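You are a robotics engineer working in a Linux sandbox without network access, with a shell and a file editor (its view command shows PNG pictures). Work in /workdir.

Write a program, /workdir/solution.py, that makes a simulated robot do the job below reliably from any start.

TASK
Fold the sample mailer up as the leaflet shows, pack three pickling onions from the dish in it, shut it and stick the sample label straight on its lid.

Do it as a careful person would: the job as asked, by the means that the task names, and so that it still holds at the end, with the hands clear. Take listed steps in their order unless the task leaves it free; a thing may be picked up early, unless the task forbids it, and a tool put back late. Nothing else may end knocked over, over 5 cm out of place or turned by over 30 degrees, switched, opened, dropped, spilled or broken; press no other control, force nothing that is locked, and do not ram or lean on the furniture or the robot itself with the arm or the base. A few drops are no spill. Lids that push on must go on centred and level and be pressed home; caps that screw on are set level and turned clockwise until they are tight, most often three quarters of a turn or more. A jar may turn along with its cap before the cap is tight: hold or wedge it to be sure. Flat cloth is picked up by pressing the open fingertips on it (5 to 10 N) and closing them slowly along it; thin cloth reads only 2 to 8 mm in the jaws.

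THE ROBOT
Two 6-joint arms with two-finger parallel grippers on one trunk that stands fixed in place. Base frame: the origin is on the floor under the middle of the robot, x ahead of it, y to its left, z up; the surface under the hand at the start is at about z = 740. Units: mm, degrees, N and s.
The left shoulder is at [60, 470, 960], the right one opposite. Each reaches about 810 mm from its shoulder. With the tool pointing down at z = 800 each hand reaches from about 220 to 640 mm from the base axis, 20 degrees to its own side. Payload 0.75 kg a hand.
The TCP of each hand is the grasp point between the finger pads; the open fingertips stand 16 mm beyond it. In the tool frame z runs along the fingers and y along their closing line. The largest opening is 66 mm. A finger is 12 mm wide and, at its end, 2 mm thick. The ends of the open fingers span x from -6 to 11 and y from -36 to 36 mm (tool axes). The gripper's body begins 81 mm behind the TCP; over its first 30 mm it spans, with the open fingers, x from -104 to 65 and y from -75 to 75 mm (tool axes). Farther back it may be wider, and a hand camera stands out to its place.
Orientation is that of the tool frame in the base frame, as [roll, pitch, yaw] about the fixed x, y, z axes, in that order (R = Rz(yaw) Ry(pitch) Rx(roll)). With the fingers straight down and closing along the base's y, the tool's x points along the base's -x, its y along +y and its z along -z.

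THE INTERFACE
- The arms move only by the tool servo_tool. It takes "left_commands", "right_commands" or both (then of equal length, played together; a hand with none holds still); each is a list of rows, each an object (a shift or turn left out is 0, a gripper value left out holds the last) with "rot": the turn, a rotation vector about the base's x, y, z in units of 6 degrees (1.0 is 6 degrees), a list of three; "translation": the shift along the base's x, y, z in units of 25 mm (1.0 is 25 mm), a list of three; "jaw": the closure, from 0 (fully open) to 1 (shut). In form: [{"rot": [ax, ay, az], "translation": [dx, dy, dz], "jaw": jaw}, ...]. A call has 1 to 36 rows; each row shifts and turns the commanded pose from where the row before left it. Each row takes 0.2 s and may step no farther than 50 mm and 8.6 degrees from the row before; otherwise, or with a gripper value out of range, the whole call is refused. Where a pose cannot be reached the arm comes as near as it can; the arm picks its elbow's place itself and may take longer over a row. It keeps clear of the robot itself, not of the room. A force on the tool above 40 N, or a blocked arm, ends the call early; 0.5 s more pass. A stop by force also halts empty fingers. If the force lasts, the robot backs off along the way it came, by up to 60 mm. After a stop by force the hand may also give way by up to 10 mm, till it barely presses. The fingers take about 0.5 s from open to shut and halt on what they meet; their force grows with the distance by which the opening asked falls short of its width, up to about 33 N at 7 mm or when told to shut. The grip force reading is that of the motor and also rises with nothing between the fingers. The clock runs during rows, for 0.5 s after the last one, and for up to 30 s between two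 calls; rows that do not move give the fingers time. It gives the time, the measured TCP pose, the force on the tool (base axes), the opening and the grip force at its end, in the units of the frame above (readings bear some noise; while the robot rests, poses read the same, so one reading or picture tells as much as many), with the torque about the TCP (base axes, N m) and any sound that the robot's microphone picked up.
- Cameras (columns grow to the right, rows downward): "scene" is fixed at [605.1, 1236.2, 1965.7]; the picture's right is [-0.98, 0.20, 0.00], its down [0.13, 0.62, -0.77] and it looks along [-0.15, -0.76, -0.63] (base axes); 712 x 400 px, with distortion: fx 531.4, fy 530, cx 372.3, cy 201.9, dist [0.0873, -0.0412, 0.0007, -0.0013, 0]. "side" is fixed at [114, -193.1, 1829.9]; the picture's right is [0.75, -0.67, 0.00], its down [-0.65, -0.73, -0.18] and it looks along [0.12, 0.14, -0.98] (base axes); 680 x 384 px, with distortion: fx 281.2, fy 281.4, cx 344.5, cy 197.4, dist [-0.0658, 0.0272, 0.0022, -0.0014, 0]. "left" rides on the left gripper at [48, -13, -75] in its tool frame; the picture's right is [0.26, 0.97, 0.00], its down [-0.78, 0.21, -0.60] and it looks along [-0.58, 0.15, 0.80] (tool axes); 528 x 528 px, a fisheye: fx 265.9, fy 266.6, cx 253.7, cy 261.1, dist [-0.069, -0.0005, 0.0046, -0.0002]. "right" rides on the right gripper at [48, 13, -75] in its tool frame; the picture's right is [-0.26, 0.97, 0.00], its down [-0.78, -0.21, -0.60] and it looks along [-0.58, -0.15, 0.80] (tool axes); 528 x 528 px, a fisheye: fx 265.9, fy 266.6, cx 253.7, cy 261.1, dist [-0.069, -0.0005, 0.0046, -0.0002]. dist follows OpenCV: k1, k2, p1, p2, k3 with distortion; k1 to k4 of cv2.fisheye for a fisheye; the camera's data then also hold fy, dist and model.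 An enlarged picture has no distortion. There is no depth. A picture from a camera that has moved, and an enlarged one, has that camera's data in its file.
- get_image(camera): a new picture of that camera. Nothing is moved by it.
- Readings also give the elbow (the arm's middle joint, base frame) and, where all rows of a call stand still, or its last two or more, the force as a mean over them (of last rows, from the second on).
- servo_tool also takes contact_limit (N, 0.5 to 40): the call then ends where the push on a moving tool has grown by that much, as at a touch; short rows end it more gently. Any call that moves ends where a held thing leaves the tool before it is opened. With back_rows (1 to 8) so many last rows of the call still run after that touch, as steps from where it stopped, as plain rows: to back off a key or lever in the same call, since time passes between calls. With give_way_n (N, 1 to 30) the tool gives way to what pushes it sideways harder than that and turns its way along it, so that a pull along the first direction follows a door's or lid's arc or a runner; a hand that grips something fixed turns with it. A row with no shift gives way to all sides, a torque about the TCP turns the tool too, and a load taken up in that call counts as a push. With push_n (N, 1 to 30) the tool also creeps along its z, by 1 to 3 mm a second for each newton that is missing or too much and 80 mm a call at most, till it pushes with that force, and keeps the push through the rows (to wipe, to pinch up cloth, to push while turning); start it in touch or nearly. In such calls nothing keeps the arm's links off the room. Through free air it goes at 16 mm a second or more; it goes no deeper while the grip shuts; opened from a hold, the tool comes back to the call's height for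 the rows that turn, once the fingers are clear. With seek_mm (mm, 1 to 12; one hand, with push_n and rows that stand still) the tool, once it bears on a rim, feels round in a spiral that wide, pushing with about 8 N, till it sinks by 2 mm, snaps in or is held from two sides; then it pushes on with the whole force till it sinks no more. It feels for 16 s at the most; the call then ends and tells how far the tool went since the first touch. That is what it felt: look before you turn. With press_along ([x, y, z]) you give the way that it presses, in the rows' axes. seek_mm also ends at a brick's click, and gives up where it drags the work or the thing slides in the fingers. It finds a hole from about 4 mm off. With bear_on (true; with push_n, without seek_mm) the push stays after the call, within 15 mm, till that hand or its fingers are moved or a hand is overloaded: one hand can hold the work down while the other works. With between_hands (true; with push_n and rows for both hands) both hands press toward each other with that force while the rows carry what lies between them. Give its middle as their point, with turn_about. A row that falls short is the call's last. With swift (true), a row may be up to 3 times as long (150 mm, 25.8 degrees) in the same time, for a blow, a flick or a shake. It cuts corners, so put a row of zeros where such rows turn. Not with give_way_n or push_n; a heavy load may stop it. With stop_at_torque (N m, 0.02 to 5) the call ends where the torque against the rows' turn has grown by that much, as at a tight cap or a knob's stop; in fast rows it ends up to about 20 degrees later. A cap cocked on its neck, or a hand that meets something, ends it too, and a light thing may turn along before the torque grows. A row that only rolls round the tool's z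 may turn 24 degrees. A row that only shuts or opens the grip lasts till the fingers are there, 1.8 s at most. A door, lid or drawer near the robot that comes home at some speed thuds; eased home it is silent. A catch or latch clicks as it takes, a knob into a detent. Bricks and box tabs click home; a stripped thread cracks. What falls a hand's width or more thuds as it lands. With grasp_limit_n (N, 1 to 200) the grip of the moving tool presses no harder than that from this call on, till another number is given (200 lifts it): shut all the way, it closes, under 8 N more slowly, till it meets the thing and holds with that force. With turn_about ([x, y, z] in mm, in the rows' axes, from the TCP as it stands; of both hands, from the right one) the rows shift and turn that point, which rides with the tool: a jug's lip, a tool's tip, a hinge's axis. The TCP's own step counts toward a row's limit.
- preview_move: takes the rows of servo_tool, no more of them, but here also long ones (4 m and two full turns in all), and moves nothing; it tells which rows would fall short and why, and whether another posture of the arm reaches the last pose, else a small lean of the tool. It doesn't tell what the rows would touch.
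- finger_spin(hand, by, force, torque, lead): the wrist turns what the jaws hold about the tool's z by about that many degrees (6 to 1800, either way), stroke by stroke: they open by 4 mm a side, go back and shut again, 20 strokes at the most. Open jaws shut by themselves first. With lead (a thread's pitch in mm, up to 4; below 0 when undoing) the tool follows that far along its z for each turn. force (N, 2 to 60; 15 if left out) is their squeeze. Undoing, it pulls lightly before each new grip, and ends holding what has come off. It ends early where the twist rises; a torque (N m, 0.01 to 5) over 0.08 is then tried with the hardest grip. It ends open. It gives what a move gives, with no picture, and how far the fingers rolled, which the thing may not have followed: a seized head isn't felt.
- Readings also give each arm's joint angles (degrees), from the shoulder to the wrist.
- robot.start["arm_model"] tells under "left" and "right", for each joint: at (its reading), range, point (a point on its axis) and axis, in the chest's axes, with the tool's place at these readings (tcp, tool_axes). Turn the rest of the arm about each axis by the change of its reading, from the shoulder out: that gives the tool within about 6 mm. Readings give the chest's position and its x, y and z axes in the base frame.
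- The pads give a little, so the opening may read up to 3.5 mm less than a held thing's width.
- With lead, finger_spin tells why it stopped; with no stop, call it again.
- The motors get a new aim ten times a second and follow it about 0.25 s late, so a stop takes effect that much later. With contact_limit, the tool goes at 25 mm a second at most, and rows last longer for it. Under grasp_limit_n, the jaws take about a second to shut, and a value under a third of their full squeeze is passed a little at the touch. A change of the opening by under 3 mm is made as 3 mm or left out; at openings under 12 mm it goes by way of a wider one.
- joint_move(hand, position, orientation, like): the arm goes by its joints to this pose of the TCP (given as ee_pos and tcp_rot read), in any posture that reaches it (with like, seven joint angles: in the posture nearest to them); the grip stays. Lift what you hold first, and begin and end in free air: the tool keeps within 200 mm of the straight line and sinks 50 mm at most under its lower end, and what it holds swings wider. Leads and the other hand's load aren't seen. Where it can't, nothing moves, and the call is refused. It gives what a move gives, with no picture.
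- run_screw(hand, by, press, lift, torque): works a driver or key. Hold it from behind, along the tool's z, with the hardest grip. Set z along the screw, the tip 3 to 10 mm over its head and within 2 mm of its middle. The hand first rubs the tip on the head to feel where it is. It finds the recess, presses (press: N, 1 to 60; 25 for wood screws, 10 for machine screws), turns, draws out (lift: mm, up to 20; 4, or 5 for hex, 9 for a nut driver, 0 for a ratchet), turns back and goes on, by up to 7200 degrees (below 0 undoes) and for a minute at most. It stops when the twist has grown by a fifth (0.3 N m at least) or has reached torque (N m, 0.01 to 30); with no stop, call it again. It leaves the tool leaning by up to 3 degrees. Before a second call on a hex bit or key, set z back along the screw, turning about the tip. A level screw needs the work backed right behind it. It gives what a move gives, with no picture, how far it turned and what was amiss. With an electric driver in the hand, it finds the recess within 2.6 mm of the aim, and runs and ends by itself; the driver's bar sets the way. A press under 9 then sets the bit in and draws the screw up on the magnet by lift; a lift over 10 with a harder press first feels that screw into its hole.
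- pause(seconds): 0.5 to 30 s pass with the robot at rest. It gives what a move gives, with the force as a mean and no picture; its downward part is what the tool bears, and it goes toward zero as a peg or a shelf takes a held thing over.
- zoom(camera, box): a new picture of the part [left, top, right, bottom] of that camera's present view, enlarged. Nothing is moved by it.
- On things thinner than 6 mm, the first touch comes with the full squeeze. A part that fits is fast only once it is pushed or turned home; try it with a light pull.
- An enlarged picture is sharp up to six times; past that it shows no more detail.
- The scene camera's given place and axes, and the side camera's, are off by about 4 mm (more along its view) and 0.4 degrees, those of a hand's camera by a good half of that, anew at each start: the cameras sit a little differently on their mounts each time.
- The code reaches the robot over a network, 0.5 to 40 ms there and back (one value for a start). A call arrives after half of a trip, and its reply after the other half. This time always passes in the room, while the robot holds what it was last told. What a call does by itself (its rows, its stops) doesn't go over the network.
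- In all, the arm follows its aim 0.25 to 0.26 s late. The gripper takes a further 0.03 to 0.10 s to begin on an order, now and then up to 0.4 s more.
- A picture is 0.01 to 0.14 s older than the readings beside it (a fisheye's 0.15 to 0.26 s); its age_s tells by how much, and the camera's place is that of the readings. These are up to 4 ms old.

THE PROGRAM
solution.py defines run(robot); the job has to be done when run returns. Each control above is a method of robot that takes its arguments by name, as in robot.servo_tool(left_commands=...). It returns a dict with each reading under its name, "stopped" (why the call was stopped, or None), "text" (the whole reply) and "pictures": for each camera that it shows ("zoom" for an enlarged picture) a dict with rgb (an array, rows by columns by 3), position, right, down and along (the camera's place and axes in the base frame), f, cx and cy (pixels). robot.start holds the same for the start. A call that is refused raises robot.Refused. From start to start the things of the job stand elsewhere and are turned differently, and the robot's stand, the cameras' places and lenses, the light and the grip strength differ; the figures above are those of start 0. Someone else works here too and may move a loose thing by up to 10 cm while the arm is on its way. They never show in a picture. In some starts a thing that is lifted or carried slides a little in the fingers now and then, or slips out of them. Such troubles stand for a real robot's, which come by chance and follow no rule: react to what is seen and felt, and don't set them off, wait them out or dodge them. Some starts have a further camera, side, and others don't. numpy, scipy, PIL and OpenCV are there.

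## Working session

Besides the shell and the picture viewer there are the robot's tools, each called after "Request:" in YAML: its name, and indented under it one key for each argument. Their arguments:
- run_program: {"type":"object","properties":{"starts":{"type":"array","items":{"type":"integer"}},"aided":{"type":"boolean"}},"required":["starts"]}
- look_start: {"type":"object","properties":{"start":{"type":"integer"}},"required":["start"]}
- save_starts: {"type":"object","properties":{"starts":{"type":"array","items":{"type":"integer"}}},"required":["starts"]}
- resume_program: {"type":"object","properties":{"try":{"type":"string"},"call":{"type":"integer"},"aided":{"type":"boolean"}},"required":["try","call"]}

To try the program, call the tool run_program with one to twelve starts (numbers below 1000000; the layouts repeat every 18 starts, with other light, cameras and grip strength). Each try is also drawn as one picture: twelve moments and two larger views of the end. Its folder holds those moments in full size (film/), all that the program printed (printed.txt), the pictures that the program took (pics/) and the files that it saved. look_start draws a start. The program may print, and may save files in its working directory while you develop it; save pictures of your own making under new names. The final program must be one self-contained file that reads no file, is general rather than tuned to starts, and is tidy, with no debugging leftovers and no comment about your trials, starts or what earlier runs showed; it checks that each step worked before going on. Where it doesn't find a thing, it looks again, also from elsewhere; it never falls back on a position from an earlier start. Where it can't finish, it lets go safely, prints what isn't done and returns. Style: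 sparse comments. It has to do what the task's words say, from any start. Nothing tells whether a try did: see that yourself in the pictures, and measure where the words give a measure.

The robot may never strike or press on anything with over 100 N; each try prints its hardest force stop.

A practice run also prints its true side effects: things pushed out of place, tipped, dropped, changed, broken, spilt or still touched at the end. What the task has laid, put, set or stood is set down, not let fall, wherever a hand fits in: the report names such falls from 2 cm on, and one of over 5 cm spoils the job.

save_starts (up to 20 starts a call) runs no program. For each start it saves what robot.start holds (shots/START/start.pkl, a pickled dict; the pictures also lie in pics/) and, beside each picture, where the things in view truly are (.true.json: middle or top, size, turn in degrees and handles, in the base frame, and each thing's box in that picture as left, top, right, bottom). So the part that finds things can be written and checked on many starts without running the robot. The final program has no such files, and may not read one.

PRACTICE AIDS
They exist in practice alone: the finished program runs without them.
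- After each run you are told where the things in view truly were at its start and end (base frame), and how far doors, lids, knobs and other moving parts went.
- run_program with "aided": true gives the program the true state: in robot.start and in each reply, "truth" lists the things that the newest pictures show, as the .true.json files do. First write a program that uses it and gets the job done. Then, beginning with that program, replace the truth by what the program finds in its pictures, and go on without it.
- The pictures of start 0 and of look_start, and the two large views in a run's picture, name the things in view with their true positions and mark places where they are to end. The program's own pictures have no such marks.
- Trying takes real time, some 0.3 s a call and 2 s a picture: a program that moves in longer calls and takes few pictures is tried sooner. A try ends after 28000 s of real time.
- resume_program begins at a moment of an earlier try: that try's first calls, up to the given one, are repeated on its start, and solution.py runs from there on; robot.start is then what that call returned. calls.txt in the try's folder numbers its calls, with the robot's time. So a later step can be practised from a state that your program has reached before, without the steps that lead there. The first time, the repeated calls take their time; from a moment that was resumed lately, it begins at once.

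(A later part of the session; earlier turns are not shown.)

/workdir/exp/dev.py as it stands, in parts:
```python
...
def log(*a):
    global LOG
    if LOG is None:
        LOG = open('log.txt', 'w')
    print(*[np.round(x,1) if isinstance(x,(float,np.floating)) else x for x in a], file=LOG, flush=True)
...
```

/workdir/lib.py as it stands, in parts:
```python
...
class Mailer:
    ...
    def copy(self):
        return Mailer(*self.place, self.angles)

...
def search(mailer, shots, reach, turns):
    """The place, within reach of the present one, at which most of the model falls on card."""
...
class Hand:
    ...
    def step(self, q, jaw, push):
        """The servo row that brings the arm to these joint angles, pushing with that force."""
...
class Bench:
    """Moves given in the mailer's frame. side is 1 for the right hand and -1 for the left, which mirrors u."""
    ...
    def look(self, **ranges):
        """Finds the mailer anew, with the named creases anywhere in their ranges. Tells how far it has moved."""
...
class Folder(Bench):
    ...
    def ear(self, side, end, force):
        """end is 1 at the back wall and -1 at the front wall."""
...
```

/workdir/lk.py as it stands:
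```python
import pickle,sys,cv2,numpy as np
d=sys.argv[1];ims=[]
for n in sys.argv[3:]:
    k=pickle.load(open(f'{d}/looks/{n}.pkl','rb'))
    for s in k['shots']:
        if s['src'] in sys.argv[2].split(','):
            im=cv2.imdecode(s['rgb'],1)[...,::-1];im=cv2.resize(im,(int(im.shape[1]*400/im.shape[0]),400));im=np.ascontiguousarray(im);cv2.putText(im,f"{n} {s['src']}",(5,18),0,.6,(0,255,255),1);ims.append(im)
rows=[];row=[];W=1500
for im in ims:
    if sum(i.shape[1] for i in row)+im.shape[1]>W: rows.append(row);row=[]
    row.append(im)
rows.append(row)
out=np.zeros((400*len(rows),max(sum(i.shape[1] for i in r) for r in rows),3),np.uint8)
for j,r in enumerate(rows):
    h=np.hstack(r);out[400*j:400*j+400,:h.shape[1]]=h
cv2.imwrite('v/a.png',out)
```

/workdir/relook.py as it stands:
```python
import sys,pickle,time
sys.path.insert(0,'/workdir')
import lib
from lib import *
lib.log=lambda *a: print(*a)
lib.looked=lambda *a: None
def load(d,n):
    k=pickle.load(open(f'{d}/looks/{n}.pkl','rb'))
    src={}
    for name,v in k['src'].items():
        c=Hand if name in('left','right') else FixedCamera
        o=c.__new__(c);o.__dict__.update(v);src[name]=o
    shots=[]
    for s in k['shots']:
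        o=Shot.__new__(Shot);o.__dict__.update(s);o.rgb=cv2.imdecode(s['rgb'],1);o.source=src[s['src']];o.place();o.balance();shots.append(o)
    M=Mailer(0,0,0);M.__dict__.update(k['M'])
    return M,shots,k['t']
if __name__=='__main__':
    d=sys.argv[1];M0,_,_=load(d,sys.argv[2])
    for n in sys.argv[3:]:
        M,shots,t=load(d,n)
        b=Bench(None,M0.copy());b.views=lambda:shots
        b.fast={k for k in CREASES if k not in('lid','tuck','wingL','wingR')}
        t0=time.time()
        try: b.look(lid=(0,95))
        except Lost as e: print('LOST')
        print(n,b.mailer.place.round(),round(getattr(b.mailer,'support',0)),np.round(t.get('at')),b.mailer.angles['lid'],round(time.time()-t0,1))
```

```bash
cd /workdir && grep -n "place_label" -A14 runs/145_start202/log.txt | head -40 | cut -c1-200; for s in 198 199 200 201 209 210 213 214; do echo $s; grep "touch right\|label push\|label half\|label curl\|^stance" runs/145_start$s/log.txt | grep -A4 "^stance" | cut -c1-150; done
```

```text
386:== 16 place_label
387-saved s16 t 1397.8
388-bring shut [380. -34. -90.] [ 8. 10.  4.]
389-label [ 310.3 -436.     5.4] 0.8
390-label [ 310.4 -436.     5.7] 0.8
391-stance 16 -2.8
392-   touch right [5.6 1.8 0.7 0.2] xy [2.3 0.2] [-2.4  0.3 13. ]
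393-   touch press 3 [(array([ 4.8,  1.1, -3.3]), np.float64(-0.3))]
394-  label push [-0.5  0.2 -0.2] 64.0 [(array([8.1, 4.2, 5. ]), -90, 17, [814.0, 826.0])] 
395-  label half [ 0.  -1.   0.2] 64.0 [(array([13. ,  3.7, 14. ]), -90, 17, [815.0, 842.0])] 
396-  label curl [ 0.9 -0.4 -0.5] 64.0 [(array([26.2,  4.4, 14. ]), -90, 17, [815.0, 842.0])] 
397-  label shut [ 0.9 -0.2  0.9] 0.0 [(array([34.2,  4.6,  0. ]), -90, 0, [815.0, 815.0])] 
398-  label off [ 0.8 -0.3  1.1] 0.0 [(array([34.2,  4.6,  0. ]), -90, 0, [815.0, 815.0])] 
399-look71 lay_label [380 -37 -89] err [-4.4 -6.6 -0.5] sup 427 wingR=90/103 wingL=90/102
400-  label lay [ 0.5 -0.3  0.3] 0.0 [(array([390.4, -45.6,  75. ]), 5, 0, [815.0, 815.0])] 
--
404:look72 place_label [380 -36 -88] err [-4.5 -5.7 -0.5] sup 659 wingR=90/103 wingL=90/102
405-on lid [35.1 -7.4  0. ] 0.1
406-look73 find_mailer [380 -37 -88] err [-4.1 -6.6 -0.5] sup 659 wingR=90/103 wingL=90/102
407:== 17 place_label
408-saved s17 t 1474.2
409-bring shut [380. -34. -90.] [ 8. 10.  4.]
410-label [ 566.6 -554.6  -34.6] 0.2
411-label [ 445.6 -224.3   18. ] 0.0
412-label [ 352.6 -263.6   10.8] 0.1
413:TROUBLE there is no label on the feeder place_label>take_label>find_label
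414-look74 withdraw [380 -36 -89] err [-3.8 -5.8 -0.6] sup 533 wingR=90/103 wingL=90/102
415-look75 find_mailer [380 -37 -88] err [-3.9 -6.7 -0.4] sup 667 wingR=90/103 wingL=90/102
416:== 18 place_label
417-saved s18 t 1494.0
418-bring shut [380. -34. -90.] [ 8. 10.  4.]
419-label [ 565.8 -553.1  -34.6] 0.2
420-label [ 436.1 -225.2   16.1] 0.1
421-label [ 349.3 -266.2   61.2] 0.1
422:TROUBLE there is no label on the feeder place_label>take_label>find_label
423-look76 withdraw [380 -36 -89] err [-4.  -5.7 -0.6] sup 529 wingR=90/103 wingL=90/102
424-look77 find_mailer [380 -37 -88] err [-3.9 -6.7 -0.4] sup 671 wingR=90/103 wingL=90/102
425:== 19 place_label
426-saved s19 t 1514.7
427-bring shut [380. -34. -90.] [ 8. 10.  4.]
198
stance 16 -2.8
   touch right [ 5.9  2.1  0.2 -0.2 -0.9] xy [ 1.7 -0.3] [-7.9 -1.4 22.1]
  label push [-1.4  0.2 -0.6] 64.8 [(array([ 6.2, -3.4,  0. ]), -90, 0, [815.0, 816.0])] 
  label half [-0.9  0.2 -1.3] 64.2 [(array([10.7, -3.4, 11. ]), -90, 0, [815.0, 837.0])] 
  label curl [ 0.1 -0.1 -0.2] 64.2 [(array([16.5, -3. , 15. ]), -90, 0, [815.0, 844.0])] 
199
stance 16 -2.8
   touch right [ 6.2  1.3  0.7 -0.3 -0.2] xy [5.4 1.5] [-5.9 -2.7 20.6]
  label push [-0.8 -0.3 -1. ] 66.0 [(array([-5.1, -0.9,  0. ]), -90, 0, [815.0, 816.0])] 
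  label half [ 0.4  0.7 -0.8] 66.0 [(array([-0.9, -1.1, 11. ]), -90, 0, [815.0, 838.0])] 
  label curl [-0.6  1.1 -0.5] 66.0 [(array([ 4.4, -0.5, 14. ]), -90, 0, [815.0, 844.0])] 
200
stance 16 -2.8
   touch right [5.6 2.1 1.7 0.9 0.7] xy [2.6 0.7] [-7.5  1.2 23. ]
  label push [-0.7  0.6  0.7] 66.0 [(array([4.8, 5.6, 0. ]), -90, 0, [814.0, 816.0])] 
  label half [-0.6 -0.5  0.6] 66.0 [(array([ 8.9,  5.8, 11. ]), -90, 0, [815.0, 836.0])] 
  label curl [ 0.2  0.1 -0.3] 66.0 [(array([14. ,  6.3, 14. ]), -90, 0, [815.0, 844.0])] 
201
stance 16 -2.8
   touch right [6.1 2.3 1.8 1.3] xy [ 2.9 -1. ] [-10.8  -2.5  27.1]
  label push [-2.4 -0.6 -1.5] 66.1 [(array([0.5, 0.1, 0. ]), -90, 0, [815.0, 816.0])] 
  label half [0.6 0.4 0.4] 65.8 [(array([ 5.6,  0.4, 12. ]), -90, 0, [815.0, 839.0])] 
  label curl [1.3 0.7 0.1] 65.8 [(array([11.7,  0.5, 15. ]), -90, 0, [815.0, 845.0])] 
209
stance 16 -2.8
   touch right [ 6.8  2.1  0.7 -1.2 -1.4] xy [ 2.1 -0.5] [-5.4  0.7 16.7]
  label push [ 0.9 -1.1  0. ] 64.3 [(array([2.8, 0.5, 5. ]), -90, 17, [815.0, 824.0])] 
  label half [-1.2  0.1  0.2] 64.3 [(array([ 4. , -0.2, 14. ]), -90, 19, [815.0, 842.0])] 
  label curl [-0.6  0.  -0. ] 64.3 [(array([ 9.1,  0.4, 20. ]), -90, 31, [815.0, 856.0])] 
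210
stance 16 -2.8
   touch right [ 7.8  1.   0.5 -0.  -0.9 -0.5] xy [3.4 0.6] [-3.7  1.2  5.3]
  label push [-0.1 -0.5  0.3] 66.0 [(array([1. , 2.6, 3. ]), -90, 1, [815.0, 820.0])] 
  label half [-0.2  0.6 -1.5] 66.0 [(array([ 4.2,  2.6, 14. ]), -90, 18, [815.0, 842.0])] 
  label curl [-0.3  0.6 -1.2] 66.0 [(array([ 9.6,  2.3, 20. ]), -90, 30, [815.0, 855.0])] 
213
stance 16 -2.8
   touch right [ 5.2  2.3  0.2 -0.3 -0.6] xy [1.2 0.8] [-4.4 -3.5 19. ]
  label push [1.  0.3 0.2] 64.2 [(array([8.3, 2.3, 4. ]), -90, 18, [812.0, 825.0])] 
  label half [ 0.4  1.1 -0.2] 64.2 [(array([10.5,  1.9, 14. ]), -90, 19, [815.0, 844.0])] 
  label curl [ 0.4 -0.4 -1.1] 64.2 [(array([15.5,  1.8, 21. ]), -90, 31, [815.0, 856.0])] 
214
stance 16 -2.8
   touch right [ 5.4  1.9 -0.2 -0.5 -1.5 -1.7] xy [2.3 0.3] [-10.6  -1.2  24.2]
  label push [-0.5  0.4  0. ] 66.0 [(array([-4.1,  2.8,  3. ]), -90, 12, [815.0, 822.0])] 
  label half [-0.4 -0.5  0.3] 66.0 [(array([-1. ,  2.5, 14. ]), -91, 19, [815.0, 843.0])] 
  label curl [-0.4 -0.6  0. ] 66.0 [(array([ 3.5,  2.7, 20. ]), -91, 31, [815.0, 855.0])] 
```

```bash
cd /workdir && awk '/== .* side_wallL/{f=1} f' runs/145_start203/log.txt | grep -v "touch\|saved\|   edge\|   seat\|   top" | cut -c1-190 | head -110
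```

```text
== 8 side_wallL
bring sideL [380.  -58.6 -90. ] [ 8.  11.4  4. ]
look38 confirm [382 -25 -89] err [ 0.6  4.3 -0.3] sup 427
look39 bring [382 -58 -90] err [ 0.5  4.8 -0.1] sup 857
bring sideL [380.  -58.6 -90. ] [ 8.  11.4  4. ]
look40 confirm [381 -59 -90] err [-0.2  3.9 -0.3] sup 586
look41 loosen [382 -59 -90] err [0.8 3.  0.5] sup 348 topL=12/19~5 innerL=11/3~6
swept o75 t33 i9 at [381, -62, -91] 
look42 loosen [382 -58 -91] err [0.9 3.8 0.4] sup 485 front=94/77~8 back=84/84~0 outerL=33/nan~1 topL=12/21 innerL=13/5~3
nudged 88 f77 b89 at [381, -62, -91] r:cam-lid 9
look43 right_up [382 -59 -91] err [1.1 3.3 0.4] sup 500 front=94/77~8 back=88/89~0 topL=13/21 innerL=14/5
out o34 t21 i5 f77 b89 at [381, -62, -91] r:cam-lid 9
up o90 t27 i5 f77 b89 at [381, -62, -91] r:cam-lid 9
   brk [-0.5 -0.8 -0. ] o91 t43 i5 f77 b89 at [381, -62, -91] r:cam-lid 9
   brk [-0.7 -0.5  0.4] o91 t63 i7 f78 b88 at [381, -62, -91] r:cam-lid 9
   brk [-1.8 -1.6  4.4] o91 t68 i8 f78 b88 at [382, -63, -91] r:cam-lid 9
   brk [-1.4 -1.5  8.4] o91 t73 i9 f79 b88 at [382, -63, -91] r:cam-lid 8
   brk [ 3.8 -0.9  3. ] o81 t68 i10 f79 b88 at [382, -63, -91] r:cam-lid 8
   brk [ 2.4 -0.9 -0.2] o81 t83 i11 f79 b88 at [382, -63, -91] r:cam-lid 8
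   brk [ 3.4 -2.5  3.1] o84 t81 i13 f79 b88 at [382, -63, -91] r:cam-lid 8
   brk [ 6.3 -3.8  6.4] o87 t80 i13 f80 b88 at [382, -63, -91] r:cam-lid 8
   brk [ 8.6 -5.6 10.6] o90 t79 i15 f81 b88 at [382, -63, -91] r:cam-lid 9
break o90 t79 i15 f81 b88 at [382, -63, -91] r:cam-lid 9
wide o88 t72 i75 f81 b88 at [382, -63, -91] r:cam-lid 9 hands 31
pinch 22 o89 t70 i97 f81 b88 at [382, -63, -91] r:cam-lid 9 hands 31
pinch 8.8 g20 o90 t70 i110 f82 b88 at [382, -63, -91] r:cam-lid 9 hands 26
drag 8.8 [ 1.1 -0.7 18.3] [-1.8 -1.5 -2.4] o90 t70 i110 f82 b88 at [382, -63, -91] r:cam-lid 9 hands 26
drag 8.8 [-5.7  5.8 26.6] [-1.5 -1.3  1.3] o90 t71 i109 f82 b88 at [382, -63, -91] r:cam-lid 9 hands 26
drag 8.8 [-5.9  8.3 28.8] [-1.7 -1.1  3.5] o90 t73 i108 f82 b88 at [382, -63, -91] r:cam-lid 9 hands 26
eased 26 o90 t72 i107 f82 b88 at [382, -63, -91] r:cam-lid 9 hands 32
wide o90 t72 i107 f82 b88 at [382, -63, -91] r:cam-lid 9 hands 30
pinch 21 o90 t72 i107 f82 b88 at [382, -63, -91] r:cam-lid 9 hands 32
pinch 8.8 g20 o90 t73 i108 f83 b88 at [381, -62, -90] r:cam-lid 10 hands 26
drag 8.8 [-1.4  3.  17.6] [-2.3 -2.1 -3. ] o90 t73 i107 f83 b88 at [381, -62, -90] r:cam-lid 10 hands 26
drag 8.8 [-3.2  3.8 24.2] [-2.2 -1.9  0.8] o90 t73 i107 f83 b88 at [381, -62, -90] r:cam-lid 10 hands 26
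drag 8.8 [-8.3 11.3 28.2] [-2.2 -1.7  3.3] o90 t75 i105 f83 b88 at [381, -62, -90] r:cam-lid 10 hands 26
KEYS {'stopped in row 2 (left hand)': 'the force on the tool passed its limit at 40 N (the readings are from after the stop); the commanded pose is now the measured one'}
STOP stopped in row 2 (left hand): the force on the tool passed its limit a
eased 18 o90 t74 i105 f83 b88 at [381, -62, -90] l:cam-front 11 r:cam-lid 10 hands 29
wide o90 t74 i105 f83 b88 at [381, -62, -90] r:cam-lid 10 hands 31
pinch 21 o90 t74 i105 f83 b88 at [381, -62, -90] r:cam-lid 10 hands 32
pinch 8.8 g20 o90 t75 i105 f83 b88 at [380, -62, -90] r:cam-lid 11 hands 26
drag 8.8 [-0.1 -1.1 18.9] [-3.  -3.4 -5.7] o90 t75 i105 f83 b88 at [380, -62, -90] r:cam-lid 11 hands 26
drag 8.8 [-4.4  7.6 23.4] [-2.8 -3.3 -1.9] o90 t76 i104 f83 b88 at [380, -62, -90] r:cam-lid 11 hands 26
drag 8.8 [-8.5 14.1 28.7] [-2.7 -2.6  0. ] o90 t77 i103 f83 b88 at [380, -62, -90] r:cam-lid 11 hands 25
eased 26 o90 t77 i102 f83 b88 at [380, -62, -90] r:cam-lid 11 hands 31
off o90 t77 i102 f83 b88 at [380, -62, -90] r:cam-lid 11
look44 find_mailer [382 -59 -90] err [1.8 4.3 0.2] sup 782 front=81/nan~1 back=88/nan~0 outerL=90/90~1 topL=80/77~7 innerL=54/102~8
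== 9 side_wallL
bring sideL [380.  -58.6 -90. ] [ 8.  11.4  4. ]
look45 confirm [380 -59 -90] err [0.4 4.2 0.2] sup 542 innerL=54/102
nudged 88 f84 b88 at [381, -61, -90] r:cam-lid 7 hands 39
look46 right_up [382 -57 -90] err [0.9 3.5 0.2] sup 327 front=85/84~2 back=88/88~0 innerL=54/102
wide o90 t69 i109 f84 b88 at [381, -61, -90] r:cam-lid 9 hands 32
pinch 22 o89 t66 i102 f84 b88 at [381, -61, -90] r:cam-lid 8 hands 34
pinch 8.8 g20 o90 t71 i109 f84 b88 at [381, -62, -90] r:cam-lid 8 hands 28
drag 8.8 [-0.2 -2.1 24.2] [-1.7 -0.2  1.3] o90 t72 i108 f84 b88 at [381, -62, -90] r:cam-lid 8 hands 28
drag 8.8 [-8.1 12.  28.5] [-1.8 -0.3  4.7] o90 t76 i104 f84 b88 at [381, -62, -90] r:cam-lid 8 hands 28
eased 26 o90 t73 i106 f84 b88 at [381, -62, -90] r:cam-lid 8 hands 34
wide o90 t73 i106 f84 b88 at [381, -62, -90] r:cam-lid 8 hands 32
pinch 21 o90 t73 i106 f84 b88 at [381, -62, -90] r:cam-lid 8 hands 34
pinch 8.8 g20 o90 t73 i107 f84 b88 at [380, -61, -89] r:cam-lid 9 hands 28
drag 8.8 [ 2.  -1.8 16.7] [-2.1 -1.8 -4.3] o90 t74 i107 f84 b88 at [380, -61, -89] r:cam-lid 9 hands 28
drag 8.8 [-5.7 10.7 22.8] [-2.  -1.8 -0.4] o90 t74 i106 f84 b88 at [380, -61, -89] r:cam-lid 9 hands 28
drag 8.8 [-5.8  7.1 27.3] [-1.8 -1.3  2.3] o90 t75 i105 f84 b88 at [380, -61, -89] r:cam-lid 9 hands 28
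drag 8.8 [-6.2  8.5 28.4] [-2.  -0.9  3.4] o90 t76 i104 f84 b88 at [380, -61, -89] r:cam-lid 9 hands 29
eased 26 o90 t76 i103 f84 b88 at [380, -61, -89] r:cam-lid 9 hands 33
wide o90 t76 i103 f84 b88 at [380, -61, -89] r:cam-lid 9 hands 32
pinch 21 o90 t76 i104 f84 b88 at [380, -61, -89] r:cam-lid 9 hands 34
pinch 8.8 g20 o90 t76 i104 f84 b88 at [379, -61, -89] r:cam-lid 10 hands 27
drag 8.8 [ 1.4 -1.6 16.7] [-2.6 -1.4 -4.8] o90 t76 i104 f84 b88 at [379, -61, -89] r:cam-lid 10 hands 28
drag 8.8 [-4.   4.5 24.5] [-2.4 -1.3 -0.9] o90 t77 i104 f84 b88 at [379, -61, -89] r:cam-lid 10 hands 27
drag 8.8 [-6.7  7.  28. ] [-2.2 -1.   1.9] o90 t78 i102 f84 b88 at [379, -61, -89] r:cam-lid 9 hands 28
eased 26 o90 t77 i102 f84 b88 at [379, -61, -89] r:cam-lid 10 hands 33
off o90 t77 i102 f84 b88 at [379, -61, -89] r:cam-lid 9
look47 find_mailer [380 -60 -89] err [ 2.5  3.3 -0.2] sup 773 front=82/nan~1 back=88/nan~0 outerL=90/90~1 topL=81/77~7 innerL=54/102~7 backearL=84/90
== 10 side_wallL
bring sideL [380.  -58.6 -90. ] [ 8.  11.4  4. ]
look48 confirm [378 -60 -89] err [ 1.1  3.5 -0.1] sup 537 innerL=54/102
nudged 88 f84 b88 at [379, -61, -89] r:cam-lid 7 hands 40
look49 right_up [380 -57 -89] err [ 1.   4.  -0.1] sup 330 front=85/84~2 back=88/88~0 innerL=54/102
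wide o87 t58 i89 f85 b88 at [379, -61, -89] r:cam-lid 8 hands 34
pinch 19 o89 t66 i104 f85 b88 at [379, -61, -89] r:cam-lid 8 hands 34
pinch 8.8 g20 o90 t70 i110 f85 b88 at [379, -61, -89] r:cam-lid 8 hands 29
drag 8.8 [ 2.9 -3.8 18.7] [-2.   0.8 -3.3] o90 t70 i110 f85 b88 at [379, -61, -89] r:cam-lid 8 hands 29
drag 8.8 [-5.1  7.8 22.9] [-1.9  0.8  0.6] o90 t71 i109 f85 b88 at [379, -61, -89] r:cam-lid 8 hands 29
drag 8.8 [-5.2  6.7 28.6] [-1.7  0.8  4. ] o90 t74 i106 f85 b88 at [379, -61, -89] r:cam-lid 8 hands 29
eased 26 o90 t73 i106 f85 b88 at [379, -61, -89] r:cam-lid 8 hands 34
wide o90 t73 i106 f85 b88 at [379, -61, -89] r:cam-lid 8 hands 32
pinch 21 o90 t73 i106 f85 b88 at [379, -61, -89] r:cam-lid 8 hands 34
pinch 8.8 g20 o90 t74 i107 f85 b88 at [378, -60, -88] r:cam-lid 9 hands 29
drag 8.8 [-1.5  3.5 17.5] [-2.6 -1.  -4.1] o90 t74 i106 f85 b88 at [378, -60, -88] r:cam-lid 9 hands 29
drag 8.8 [-5.8  9.8 23.1] [-2.5 -1.  -0.2] o90 t74 i106 f85 b88 at [378, -60, -88] r:cam-lid 9 hands 29
drag 8.8 [-4.7  6.9 28. ] [-2.5 -0.6  2.5] o90 t75 i105 f85 b88 at [378, -61, -88] r:cam-lid 9 hands 29
STOP stopped in row 2 (left hand): the force on the tool passed its limit a
eased 18 o90 t75 i104 f85 b88 at [378, -61, -88] l:cam-front 11 r:cam-lid 10 hands 31
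wide o90 t75 i104 f85 b88 at [378, -61, -88] r:cam-lid 10 hands 32
pinch 21 o90 t75 i104 f85 b88 at [378, -61, -88] r:cam-lid 10 hands 34
pinch 8.8 g20 o90 t75 i105 f85 b88 at [377, -60, -88] r:cam-lid 11 hands 28
drag 8.8 [ 0.8 -1.1 17.3] [-3.2 -3.4 -5.3] o90 t75 i105 f85 b88 at [377, -60, -88] r:cam-lid 10 hands 28
drag 8.8 [-5.   7.8 24.2] [-3.  -3.3 -1.5] o90 t76 i104 f85 b88 at [377, -60, -88] r:cam-lid 10 hands 28
drag 8.8 [-8.9 13.8 28.4] [-2.6 -2.8  1.2] o90 t77 i103 f85 b88 at [377, -60, -88] r:cam-lid 10 hands 28
eased 26 o90 t77 i103 f85 b88 at [377, -60, -88] r:cam-lid 10 hands 34
off o90 t77 i103 f85 b88 at [377, -60, -88] r:cam-lid 10
look50 find_mailer [378 -57 -88] err [ 1.6  3.8 -0. ] sup 847 front=83/nan~1 back=87/nan~0 outerL=90/90~1 topL=81/77~6 innerL=54/103~7 backearL=83/90
== 11 side_wallL
bring sideL [380.  -58.6 -90. ] [ 8.  11.4  4. ]
look51 confirm [377 -57 -88] err [ 0.8  3.7 -0. ] sup 527 innerL=54/103
nudged 88 f85 b88 at [377, -60, -88] r:cam-lid 7 hands 40
look52 right_up [378 -56 -88] err [ 1.1  4.1 -0.1] sup 324 front=86/85~2 back=87/88~0 innerL=54/103
```

```bash
cd /workdir && awk '/== .* side_wallR/{f=1} f' runs/145_start208/log.txt | grep -v "touch\|saved" | cut -c1-190 | head -50
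```

```text
== 8 side_wallR
look37 confirm [377  29 -91] err [-3.2 -0.3 -0.6] sup 365
look38 side_wall [385  61 -90] err [-3.1 -0.4 -0.4] sup 261
    edge err [ 3.3  2.5 -0.3] w 66.1 g 0.1 [388, 61, 741, -90, 0] innerL=92 outerL=90 topL=88
    seat err [2.4 2.7 0.2] w 54.3 g 3.4 [388, 62, 742, -89, 0] innerL=92 outerL=90 topL=89
    top 46 True err [ 6.7  4.4 -2.1] w 46.4 g 3.1 [389, 62, 741, -89, 0] innerL=92 outerL=90 topL=89 innerR=14 topR=14
    top err [ 2.8  1.7 -3.2] w 26.6 g 1.0 [389, 62, 741, -89, 0] innerL=92 outerL=90 topL=89 innerR=14 topR=55 outerR=7
look39 loosen [386  63 -90] err [-2.8  0.8 -0.9] sup 208 topR=12/23~5 innerR=10/2~6 frontearR=87/68
swept o0 t23 i2 at [389, 63, -89] 
look40 loosen [387  64 -90] err [-2.4  0.6 -0.8] sup 249 outerR=2/nan~1 innerR=21/nan~4
out o-1 t38 i1 f88 b88 at [389, 63, -89] 
up o11 t97 i10 f88 b88 at [389, 63, -89] 
   brk [ 1.5  1.4 -3.2] o10 t106 i10 f88 b88 at [389, 63, -89] 
   brk [ 2.3  1.1 -5.4] o7 t114 i10 f88 b88 at [389, 63, -89] 
   brk [ 3.8 -0.5 -6.5] o4 t118 i10 f88 b88 at [389, 63, -89] 
   brk [ 3.9 -2.  -7.2] o2 t120 i10 f88 b88 at [389, 63, -89] 
   brk [ 4.5 -1.7 -6.8] o1 t121 i9 f88 b88 at [389, 63, -89] 
break o1 t121 i9 f88 b88 at [389, 63, -89] 
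wide o-0 t156 i19 f88 b88 at [389, 63, -89] r:lump-lid 11
pinch 22 o-3 t156 i18 f88 b88 at [389, 63, -89] 
pinch 2.3 g22 o-1 t139 i8 f88 b88 at [385, 60, -90] hands 32
TROUBLE a side wall has not rolled over side_wall>roll>tuck_in
look41 withdraw [384  60 -91] err [-1.5 -0.7 -0.3] sup 199 outerR=94/nan~2 topR=84/nan~8 innerR=22/6~8 frontearR=87/80
look42 find_mailer [384  60 -92] err [-2.3 -0.7 -0.7] sup 299 outerR=1/0~2 topR=79/88~5 innerR=17/6~6
== 9 side_wallR
look43 confirm [383  61 -91] err [-3.4 -0.5 -0.3] sup 281 innerR=17/6 wingR=-1/4
look44 side_wall [384  60 -90] err [-3.4 -0.1 -1.1] sup 202 innerR=16/6 wingR=-1/4
    edge err [ 5.9  1.6 -0.2] w 66.1 g 0.1 [387, 60, 742, -89, 0] innerL=92 outerL=90 topL=89 topR=90 innerR=6
    seat err [-8.6 -3.9  3. ] w 24.7 g 0.0 [387, 60, 742, -89, 0] innerL=91 outerL=90 topL=89 topR=88 innerR=6
    top 0 False err [-5.6 -3.9  0.8] w 0.8 g 0.0 [387, 60, 742, -89, 0] innerL=91 outerL=90 topL=89 innerR=6 topR=88
look45 loosen [383  61 -90] err [-3.9  0.7 -1. ] sup 152 topR=79/88~5 innerR=16/6~6
swept o1 t88 i6 at [387, 60, -89] 
look46 loosen [383  61 -90] err [-4.   0.6 -1.2] sup 205 outerR=2/nan~2 innerR=15/6~3
out o1 t88 i6 f88 b88 at [387, 60, -89] 
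up o2 t107 i7 f88 b88 at [387, 61, -90] 
   brk [-3.2 -3.3  0. ] o1 t113 i7 f88 b88 at [387, 61, -90] 
   brk [-2.  -4.9 -2.6] o-0 t119 i8 f88 b88 at [387, 61, -90] 
   brk [-1.4 -4.9 -3.2] o-0 t122 i8 f88 b88 at [387, 61, -90] 
   brk [ 0.1 -3.3 -4.6] o-0 t123 i8 f88 b88 at [387, 61, -90] 
   brk [ 2.9 -2.3 -4.1] o0 t120 i8 f88 b88 at [387, 61, -90] 
break o0 t120 i8 f88 b88 at [387, 61, -90] 
wide o-0 t156 i18 f88 b88 at [387, 61, -89] 
pinch 22 o-3 t156 i18 f88 b88 at [387, 61, -89] 
pinch 2.3 g22 o-2 t91 i6 f88 b88 at [383, 58, -90] hands 34
TROUBLE a side wall has not rolled over side_wall>roll>tuck_in
look47 withdraw [380  60 -93] err [-3.7 -1.6 -0.9] sup 235 outerR=-0/nan~2 topR=81/nan~5 innerR=17/6~6 frontearR=87/80
look48 find_mailer [381  60 -93] err [-3.  -2.4 -0.8] sup 336 outerR=3/0~2 topR=81/91~5 innerR=17/6~6
== 10 side_wallR
look49 confirm [380  61 -93] err [-3.8 -1.2 -0.6] sup 290 wingR=-1/4
look50 side_wall [383  60 -90] err [-3.6  0.2 -0.2] sup 188 innerR=17/6 wingR=-1/4
```

```bash
cd /workdir && cat > st1.py <<'EOF'
import re,glob,sys
for f in sorted(glob.glob('runs/137_*/log.txt')+glob.glob('runs/145_*/log.txt')):
    L=open(f).read().split('\n');side=None;out=[]
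    for l in L:
        m=re.match(r'== \d+ (\S+)',l)
        if m:
            if out: print(f[5:17],side,' '.join(out))
            out=[];side=m[1][-1] if m[1].startswith('side_wall') else None
        if not side: continue
        if l.startswith('    top'):
            g=lambda k:(re.search(k+side+r'=(-?\d+)',l) or [0,'0'])[1]
            out.append(('A' if re.match(r'    top \d',l) else 'B')+('!' if 'False' in l else '')+f"[o{g('outer')} t{g('top')} i{g('inner')}]")
        m=re.match(r'(swept|out|up|break) (o\S+ t\S+ i\S+)',l)
        if m and len(out)<7 and not any(o.startswith(m[1]) for o in out): out.append(m[1]+'['+m[2]+']')
EOF
python3 st1.py | cut -c1-170
```

```text
137_start139 L A[o0 t14 i14] B[o10 t47 i15] swept[o77 t32 i7] out[o34 t21 i3] up[o90 t27 i3] break[o90 t100 i12]
137_start139 R A[o2 t14 i14] B[o12 t46 i14] swept[o76 t32 i7] out[o35 t20 i3] up[o90 t26 i3] break[o90 t99 i10]
137_start140 L A[o0 t14 i14] B[o11 t50 i14] swept[o73 t38 i8] out[o34 t22 i3] up[o90 t24 i3] break[o90 t99 i10]
137_start140 R A[o2 t14 i13] B[o11 t49 i14] swept[o-2 t33 i7] out[o35 t22 i3] up[o90 t26 i3] break[o90 t96 i7]
137_start142 L A[o0 t14 i15] B[o8 t20 i52] swept[o75 t14 i35] out[o33 t8 i23] up[o90 t16 i26] break[o88 t91 i40]
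137_start142 R A[o0 t14 i14] B[o10 t50 i14] swept[o75 t35 i8] out[o34 t22 i4] up[o90 t24 i4] break[o90 t99 i11]
137_start143 L A[o0 t13 i13] B[o11 t46 i16] swept[o76 t32 i9] out[o35 t20 i4] up[o90 t22 i5] break[o90 t99 i13]
137_start143 R A[o2 t14 i14] B[o10 t50 i15] swept[o77 t33 i7] out[o35 t21 i3] up[o90 t25 i3] break[o90 t99 i10]
137_start144 L A[o2 t12 i12] B[o10 t46 i15] swept[o75 t32 i9] out[o34 t20 i4] up[o90 t22 i4] break[o90 t99 i12]
137_start144 R A[o3 t14 i14] B[o10 t52 i12] swept[o-1 t39 i6] out[o33 t24 i1] up[o90 t26 i2] break[o90 t100 i9]
137_start145 L A[o0 t14 i14] B[o10 t50 i15] swept[o72 t38 i10] out[o34 t22 i4] up[o90 t24 i4] break[o90 t99 i10]
137_start145 R A[o2 t13 i13] B[o10 t50 i14] A![o10 t39 i11] swept[o72 t37 i8] out[o33 t22 i3] up[o90 t24 i4] break[o90 t100 i13]
137_start146 L A[o2 t14 i14] B[o12 t46 i13] swept[o75 t33 i6] out[o36 t20 i2] up[o90 t23 i2] break[o90 t100 i12]
137_start146 R A[o2 t12 i12] B[o12 t45 i17] swept[o12 t30 i9] out[o35 t19 i5] up[o90 t21 i4] break[o90 t99 i10]
137_start147 L A[o0 t14 i14] B[o11 t47 i14] A![o12 t37 i11] swept[o75 t34 i8] out[o35 t21 i3] up[o90 t24 i3] break[o90 t100 i12]
137_start147 R A[o2 t13 i13] B[o11 t52 i14] swept[o75 t35 i7] out[o34 t22 i3] up[o90 t25 i3] break[o90 t99 i10]
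137_start149 L A[o2 t13 i13] B[o4 t22 i50] swept[o74 t15 i34] out[o34 t8 i21] up[o90 t12 i22] break[o90 t97 i35]
137_start149 R A[o2 t14 i14] B[o10 t55 i14] swept[o73 t38 i7] out[o32 t24 i3] up[o90 t26 i3] break[o90 t98 i6]
137_start150 L A[o0 t14 i14] B[o11 t51 i14] swept[o73 t38 i8] out[o34 t22 i3] up[o90 t29 i3] break[o90 t92 i16]
137_start150 R A[o0 t14 i14] B[o11 t48 i14] swept[o12 t32 i6] out[o35 t21 i3] up[o90 t24 i3] break[o90 t99 i12]
137_start152 L A[o0 t13 i13] B[o11 t47 i15] swept[o77 t33 i8] out[o36 t20 i3] up[o90 t32 i3] break[o90 t100 i14]
137_start152 R A[o0 t14 i14] B[o13 t42 i24] swept[o76 t29 i14] out[o34 t18 i9] up[o90 t20 i9] break[o90 t99 i19]
137_start153 L A[o2 t12 i12] B[o11 t46 i15] swept[o78 t31 i8] out[o36 t20 i4] up[o90 t32 i4] break[o90 t100 i16]
137_start153 R A[o2 t14 i13] B[o11 t49 i14] swept[o-0 t33 i8] out[o34 t21 i4] up[o90 t23 i4] break[o90 t99 i5]
145_start198 L A[o0 t14 i14] B[o0 t0 i0] A[o0 t12 i12] B[o0 t0 i0] A[o0 t16 i16] B[o13 t45 i18] swept[o74 t33 i11]
145_start198 R A[o2 t12 i12] B[o11 t45 i15] swept[o-1 t31 i8] out[o35 t20 i3] up[o90 t24 i3] break[o90 t99 i11]
145_start199 L A[o3 t12 i12] B[o12 t45 i13] swept[o76 t32 i6] out[o36 t20 i1] up[o90 t26 i2] break[o90 t99 i7]
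145_start199 R A[o2 t14 i14] B[o12 t48 i13] swept[o74 t35 i6] out[o35 t21 i1] up[o90 t23 i1] break[o90 t99 i5]
145_start200 L A[o0 t14 i14] B[o12 t48 i12] swept[o75 t34 i6] out[o36 t21 i2] up[o90 t24 i1] break[o90 t100 i12]
145_start200 R A[o3 t12 i12] B[o12 t46 i14] swept[o76 t32 i7] out[o35 t20 i3] up[o90 t22 i3] break[o90 t100 i11]
145_start201 L A[o0 t14 i14] B[o12 t47 i14] swept[o73 t34 i8] out[o34 t20 i3] up[o90 t22 i4] break[o90 t100 i12]
145_start201 R A[o0 t13 i13] B[o11 t53 i19] swept[o-0 t39 i12] out[o32 t24 i7] up[o90 t27 i7] break[o90 t100 i17]
145_start202 L A[o2 t12 i12] B[o0 t0 i0] A[o3 t12 i12] B[o0 t0 i0] A[o0 t14 i14] B[o0 t0 i0] A[o0 t13 i13] B[o0 t0 i0]
145_start202 L A[o2 t13 i12] B[o0 t0 i0] A[o3 t12 i12] B[o11 t44 i13] A![o12 t38 i12] swept[o77 t31 i6] out[o36 t19 i1]
145_start202 R A[o3 t13 i12] B[o13 t47 i15] swept[o0 t32 i8] out[o35 t20 i3] up[o90 t22 i3] break[o90 t98 i6]
145_start203 L A[o0 t13 i13] B[o11 t48 i16] swept[o75 t33 i9] out[o34 t21 i5] up[o90 t27 i5] break[o90 t79 i15]
145_start208 L A[o2 t13 i12] B[o0 t49 i17] swept[o75 t34 i9] out[o33 t21 i5] up[o90 t25 i5] break[o90 t99 i13]
145_start208 R A[o0 t14 i14] B[o7 t55 i14] swept[o0 t23 i2] out[o-1 t38 i1] up[o11 t97 i10] break[o1 t121 i9]
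145_start208 R A![o0 t88 i6] swept[o1 t88 i6] out[o1 t88 i6] up[o2 t107 i7] break[o0 t120 i8]
145_start208 R A![o0 t91 i7] swept[o1 t91 i7] out[o1 t91 i7] up[o2 t108 i7] break[o0 t122 i8]
145_start209 L A[o0 t14 i14] B[o13 t45 i15] swept[o0 t31 i8] out[o36 t19 i3] up[o90 t28 i3] break[o90 t100 i12]
145_start209 R A[o2 t13 i13] B[o13 t45 i16] swept[o-1 t33 i9] out[o35 t20 i4] up[o90 t21 i4] break[o90 t100 i12]
145_start210 L A[o2 t13 i13] B[o9 t50 i13] swept[o72 t38 i8] out[o34 t23 i3] up[o90 t25 i3] break[o90 t97 i10]
145_start210 R A[o2 t15 i15] B[o9 t54 i14] swept[o0 t39 i8] out[o33 t24 i3] up[o90 t27 i3] break[o90 t99 i7]
145_start213 L A[o2 t12 i11] B[o0 t0 i0] A[o0 t13 i13] B[o0 t0 i0] A[o0 t13 i13] B[o0 t43 i23] swept[o74 t30 i13]
145_start213 R A[o0 t16 i15] B[o11 t48 i17] swept[o0 t34 i10] out[o34 t21 i5] up[o90 t23 i5] break[o90 t100 i14]
145_start214 L A[o0 t13 i13] B[o10 t44 i18] swept[o78 t29 i10] out[o36 t18 i6] up[o90 t29 i6] break[o90 t99 i14]
145_start214 R A[o3 t13 i13] B[o13 t53 i13] swept[o0 t36 i5] out[o35 t23 i1] up[o90 t29 i1] break[o90 t100 i10]
```

```bash
cd /workdir && for f in runs/137_*/log.txt runs/145_*/log.txt; do echo "${f:5:12} $(awk '/== .* side_wallL/{f=1} /^up o/{if(f){print "|",$5,$6; exit}} f&&/^nudged/{printf "N%s %s %s; ",$2,$3,$4} f&&/^look.*front=/{for(i=1;i<=NF;i++) if($i~/^(front|back)=/) printf "%s ",$i; printf "; "}' $f)"; done | sed 's/front=/F/g;s/back=/B/g' | cut -c1-200
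```

```text
137_start139 F76/78~1 B83/83~0 ; N88 f86 b83; N88 f86 b89; F85/86~2 B88/89~0 ; N91 f88 b89; F88/88~2 B88/89~0 ; | f88 b89
137_start140 F74/76~1 B82/83~0 ; N88 f86 b83; N88 f86 b88; F84/86~1 B88/88~0 ; N91 f91 b88; F89/91~2 B87/88~0 ; | f91 b88
137_start142 F76/78~1 B81/82~0 ; N88 f87 b82; N88 f87 b88; F85/87~4 B88/88~0 ; | f87 b88
137_start143 F75/77~1 B79/80~0 ; N88 f87 b80; N88 f87 b89; F87/87~2 B88/88~0 ; | f87 b88
137_start144 F76/78~1 B83/84~0 ; N88 f86 b84; N88 f86 b89; F85/86~2 B88/89~0 ; | f86 b88
137_start145 F76/78~1 B82/83~0 ; N88 f86 b83; N88 f86 b89; F86/86~6 B88/89~0 ; | f86 b89
137_start146 F73/75~1 B85/85~0 ; N88 f88 b85; N88 f88 b88; F87/88~2 B87/88~0 ; | f88 b88
137_start147 F74/76~1 B84/85~0 ; N88 f87 b85; N88 f87 b88; F85/87~5 B87/88~0 ; | f87 b88
137_start149 F73/75~1 B83/84~0 ; N88 f85 b84; N88 f86 b89; F90/86~8 B88/89~0 ; | f86 b89
137_start150 F75/77~1 B82/83~0 ; N88 f84 b83; N88 f84 b89; F86/84~8 B88/89~0 ; | f84 b89
137_start152 F74/76~1 B80/81~0 ; N88 f86 b81; N88 f86 b89; F84/86~2 B87/88~0 ; N92 f88 b88; F86/88~2 B87/88~0 ; | f88 b88
137_start153 F75/76~1 B83/83~0 ; N88 f86 b83; N88 f86 b89; F84/86~2 B89/89~0 ; N91 f88 b89; F87/88~2 B89/89~0 ; | f88 b89
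145_start198 F75/77~1 B81/82~0 ; N88 f88 b82; N88 f88 b87; F87/88~2 B87/87~0 ; | f88 b87
145_start199 F75/77~2 B80/81~0 ; N88 f86 b81; N88 f86 b89; F85/86~3 B87/88~0 ; N91 f88 b88; F87/88~3 B87/88~0 ; | f88 b88
145_start200 F76/78~1 B80/81~0 ; N88 f88 b81; N88 f88 b87; F86/88~2 B87/87~0 ; | f88 b87
145_start201 F72/74~1 B84/85~0 ; N88 f85 b85; N88 f85 b89; F85/85~1 B88/89~0 ; N91 f88 b89; F87/87~3 B88/89~0 ; | f87 b88
145_start202 F74/76~1 B80/81~0 ; F75/nan~1 B80/nan~0 ; F75/76~1 B80/81~0 ; N88 f87 b81; N88 f87 b87; F84/87~1 B87/87~0 ; N91 f90 b87; F88/90~1 B87/87~0 ; | f90 b87
145_start203 F94/77~8 B84/84~0 ; N88 f77 b89; F94/77~8 B88/89~0 ; | f77 b89
145_start205 
145_start208 F82/83~1 B81/82~0 ; N88 f87 b82; N88 f87 b88; F83/87~2 B88/88~0 ; N92 f90 b88; F84/90~2 B88/88~0 ; N95 f92 b88; F84/91~3 B88/88~0 ; | f91 b88
145_start209 F74/76~1 B82/83~0 ; N88 f88 b83; N88 f88 b88; F88/88~2 B88/88~0 ; | f88 b88
145_start210 F76/78~1 B83/84~0 ; N88 f85 b84; N88 f85 b89; F89/85~5 B88/89~0 ; | f85 b88
145_start213 F77/79~1 B79/79~0 ; N88 f87 b79; N88 f87 b89; F86/87~1 B87/88~0 ; | f87 b88
145_start214 F72/74~1 B80/80~0 ; N88 f88 b80; N88 f88 b88; F85/88~8 B88/88~0 ; | f88 b88
```

```bash
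cd /workdir && awk '/== .* earsL/{f=1} /== .* side_wallR/{exit} f' runs/145_start208/log.txt | grep "^look\|^==\|ear\|STOP" | cut -c1-220; echo; for f in runs/137_*/log.txt runs/145_*/log.txt; do echo "${f:5:12} $(grep -h "^frontear\|^backear" $f | awk '{printf "%s ",$2}' | sed 's/frontear/f/g;s/backear/b/g') $(grep -h "^look.*\(attempt\|find_mailer\).*frontear[LR]=.*~.*backear" $f | grep -o "[a-z]*ear[LR]=[^ ]*" | sed 's/frontear/f/;s/backear/b/' | tr '\n' ' ')"; done
```

```text
== 5 earsL
bring earsL [380.   -2.3 -90. ] [ 8.  52.3  4. ]
look22 confirm [378  26 -90] err [-4.1 -1.8 -0.2] sup 482
frontearL frontearL164 f76 b88 at [384, 31, -90] l:lump-wingL 9 r:cam-lid 10
look23 ear [379  30 -90] err [-4.6 -1.4 -0.2] sup 356
backearL backearL163 f76 b79 at [384, 31, -90] l:cam-frontearL 8
look24 ear [379  30 -90] err [-4.5 -1.5 -0.3] sup 398
look25 find_mailer [377  27 -90] err [-4.5 -0.5 -0.3] sup 680 front=74/nan~1 back=79/nan~0 backearL=89/88~4 frontearL=89/nan~3
== 6 earsR
bring earsR [380.   22.6 -90. ] [ 8.  27.4  4. ]
look26 confirm [378  28 -90] err [-4.3 -0.1 -0.3] sup 520
frontearR frontearR144 f87 b79 at [382, 28, -90] 
look27 ear [378  27 -90] err [-3.8 -0.5 -0.4] sup 470 front=78/86 frontearR=87/80
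backearR backearR159 f86 b82 at [382, 28, -90] r:cam-frontearR 6
look28 ear [378  27 -90] err [-4.4 -0.8 -0.4] sup 390 front=78/83
look29 find_mailer [377  29 -90] err [-4.4 -1.  -0.3] sup 680 front=82/nan~1 back=81/nan~0 backearR=89/86~5 frontearR=87/68~8
== 7 side_wallL
look30 confirm [376  29 -90] err [-4.7 -1.4 -0.4] sup 475 frontearR=87/68
look31 loosen [378  30 -91] err [-4.4 -1.4 -0.7] sup 352 frontearR=87/68 topL=12/19~5 innerL=10/3~6
look32 loosen [378  30 -91] err [-3.8 -1.3 -0.6] sup 256 front=82/83~1 back=81/82~0 frontearR=87/68 outerL=34/nan~2 topL=12/21 innerL=12/5~4
look33 right_up [378  30 -91] err [-3.6 -0.5 -0.8] sup 307 front=83/87~2 back=88/88~0 frontearR=87/68 topL=12/21 innerL=12/5
look34 right_up [378  29 -91] err [-4.2 -0.5 -0.8] sup 274 front=84/90~2 back=88/88~0 frontearR=87/68 topL=12/21
look35 right_up [378  30 -91] err [-4.1 -0.4 -0.8] sup 264 front=84/91~3 back=88/88~0 frontearR=87/68 topL=12/21
KEYS {'heard': 'click, click'}
look36 find_mailer [376  28 -90] err [-4.  -0.7 -0.4] sup 617 front=90/nan~1 back=88/nan~0 frontearR=87/68 outerL=88/90~1 topL=88/88~5 innerL=98/nan~6

137_start139 fL167 bL161 fR162 bR162  
137_start140 fL164 bL165 fR164 bR161  
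137_start142 fL162 bL163 fR161 bR157  
137_start143 fL167 bL162 fR162 bR159  
137_start144 fL164 bL159 fR162 bR160  
137_start145 fL161 bL162 fR161 bR162  
137_start146 fL163 bL162 fR163 bR163  
137_start147 fL140 bL165 fL163 fR162 bR163  
137_start149 fL163 bL162 fR165 bR162  
137_start150 fL164 bL162 fR162 bR161  
137_start152 fL163 bL162 fR162 bR163  
137_start153 fL163 bL164 fR161 bR162  
145_start198 fL164 bL164 fR163 bR158  
145_start199 fL162 bL162 fR162 bR156  
145_start200 fL162 bL164 fR161 bR155  
145_start201 fL166 bL160 fR165 bR165  
145_start202 fL163 bL162 fR161 bR160  
145_start203 fL163 bL164 fR163 bR164  
145_start205  
145_start208 fL164 bL163 fR144 bR159  
145_start209 fL165 bL165 fR163 bR157  
145_start210 fL164 bL156 fR161 bR163  
145_start213 fL163 bL162 fR160 bR158  
145_start214 fL163 bL163 fR166 bR162  
```

```bash
cd /workdir && cat > ears_t.py <<'EOF'
import re,sys,glob
from relook import *
for d in sys.argv[1:]:
    L=open(d+'/log.txt').read().split('\n');name=None;out=[];step=''
    for l in L:
        if l.startswith('=='): step=l.split()[2]
        m=re.match(r'((front|back)ear[LR]) ',l)
        if m: name=m[1]
        m=re.match(r'look(\d+) (ear|attempt|find_mailer) ',l)
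        if m and step.startswith('ears'):
            M,shots,t=load(d,m[1])
            names=[e+'ear'+step[-1] for e in('front','back')]
            if m[2]=='ear': names=names[:1+(name[0]=='b')]
            for n in names: M.angles[n]=75
            b=Bench(None,M.copy());b.views=lambda:shots
            b.look(front=(60,95),back=(60,95),**dict.fromkeys(names,(30,100)))
            out.append(m[2][:3]+' '+' '.join(f"{n[0]}{n[-1]} {b.mailer.angles[n]:.0f}/{t.get(n,np.nan):.0f}~{b.mailer.doubt[n]:.0f}" for n in names))
    print(d[5:],len(shots),' | '.join(out),flush=True)
EOF
(python3 ears_t.py runs/145_start{208,203,198,199,200} > /tmp/e1.txt & python3 ears_t.py runs/145_start{201,202,209,210,213} > /tmp/e2.txt; wait); cat /tmp/e1.txt /tmp/e2.txt; python3 lk.py runs/145_start208 right,scene,side 27 28 29
```

```text
145_start208 4 ear fL 75/89~8 | ear fL 76/89~8 bL 91/88~3 | fin fL 91/nan~3 bL 76/88~7 | ear fR 75/80~8 | ear fR 74/nan~5 bR 100/86~8 | fin fR 74/68~3 bR 100/86~8
145_start203 4 ear fL 75/89~8 | ear fL 75/89~8 bL 88/88~2 | fin fL 89/nan~2 bL 89/88~3 | ear fR 75/89~8 | ear fR 75/nan~4 bR 93/89~3 | fin fR 94/nan~4 bR 92/89~4
145_start198 4 ear fL 75/89~8 | ear fL 88/89~3 bL 93/89~2 | fin fL 87/nan~3 bL 85/89~2 | ear fR 75/89~7 | ear fR 80/nan~3 bR 91/86~2 | fin fR 76/nan~4 bR 92/85~4
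145_start199 4 ear fL 75/88~8 | ear fL 75/88~8 bL 91/88~7 | fin fL 88/nan~3 bL 90/88~4 | ear fR 75/88~8 | ear fR 75/nan~8 bR 75/84~8 | fin fR 76/nan~8 bR 84/84~4
145_start200 4 ear fL 94/88~4 | ear fL 93/88~4 bL 94/89~2 | fin fL 91/nan~3 bL 79/89~6 | ear fR 86/87~3 | ear fR 93/nan~5 bR 93/84~7 | fin fR 87/nan~4 bR 77/84~7
145_start201 4 ear fL 75/91~8 | ear fL 93/91~3 bL 86/86~2 | fin fL 93/nan~3 bL 86/86~2 | ear fR 88/90~3 | ear fR 93/nan~3 bR 91/89~3 | fin fR 89/nan~3 bR 85/89~3
145_start202 4 ear fL 95/89~4 | ear fL 90/89~3 bL 93/88~2 | fin fL 90/nan~3 bL 95/88~5 | ear fR 75/88~6 | ear fR 90/nan~3 bR 88/87~3 | fin fR 89/nan~3 bR 85/87~3
145_start209 4 ear fL 98/90~5 | ear fL 101/90~7 bL 98/90~6 | fin fL 90/90~2 bL 100/90~7 | ear fR 75/89~8 | ear fR 75/nan~8 bR 75/85~8 | fin fR 77/nan~7 bR 93/85~5
145_start210 4 ear fL 76/89~8 | ear fL 75/89~8 bL 79/85~4 | fin fL 93/nan~3 bL 82/85~3 | ear fR 83/88~3 | ear fR 87/nan~2 bR 92/89~2 | fin fR 86/nan~2 bR 90/88~2
145_start213 4 ear fL 75/88~8 | ear fL 75/88~8 bL 91/87~2 | fin fL 91/nan~3 bL 86/87~2 | ear fR 76/87~6 | ear fR 75/nan~5 bR 81/85~3 | fin fR 87/nan~3 bR 85/85~2
```

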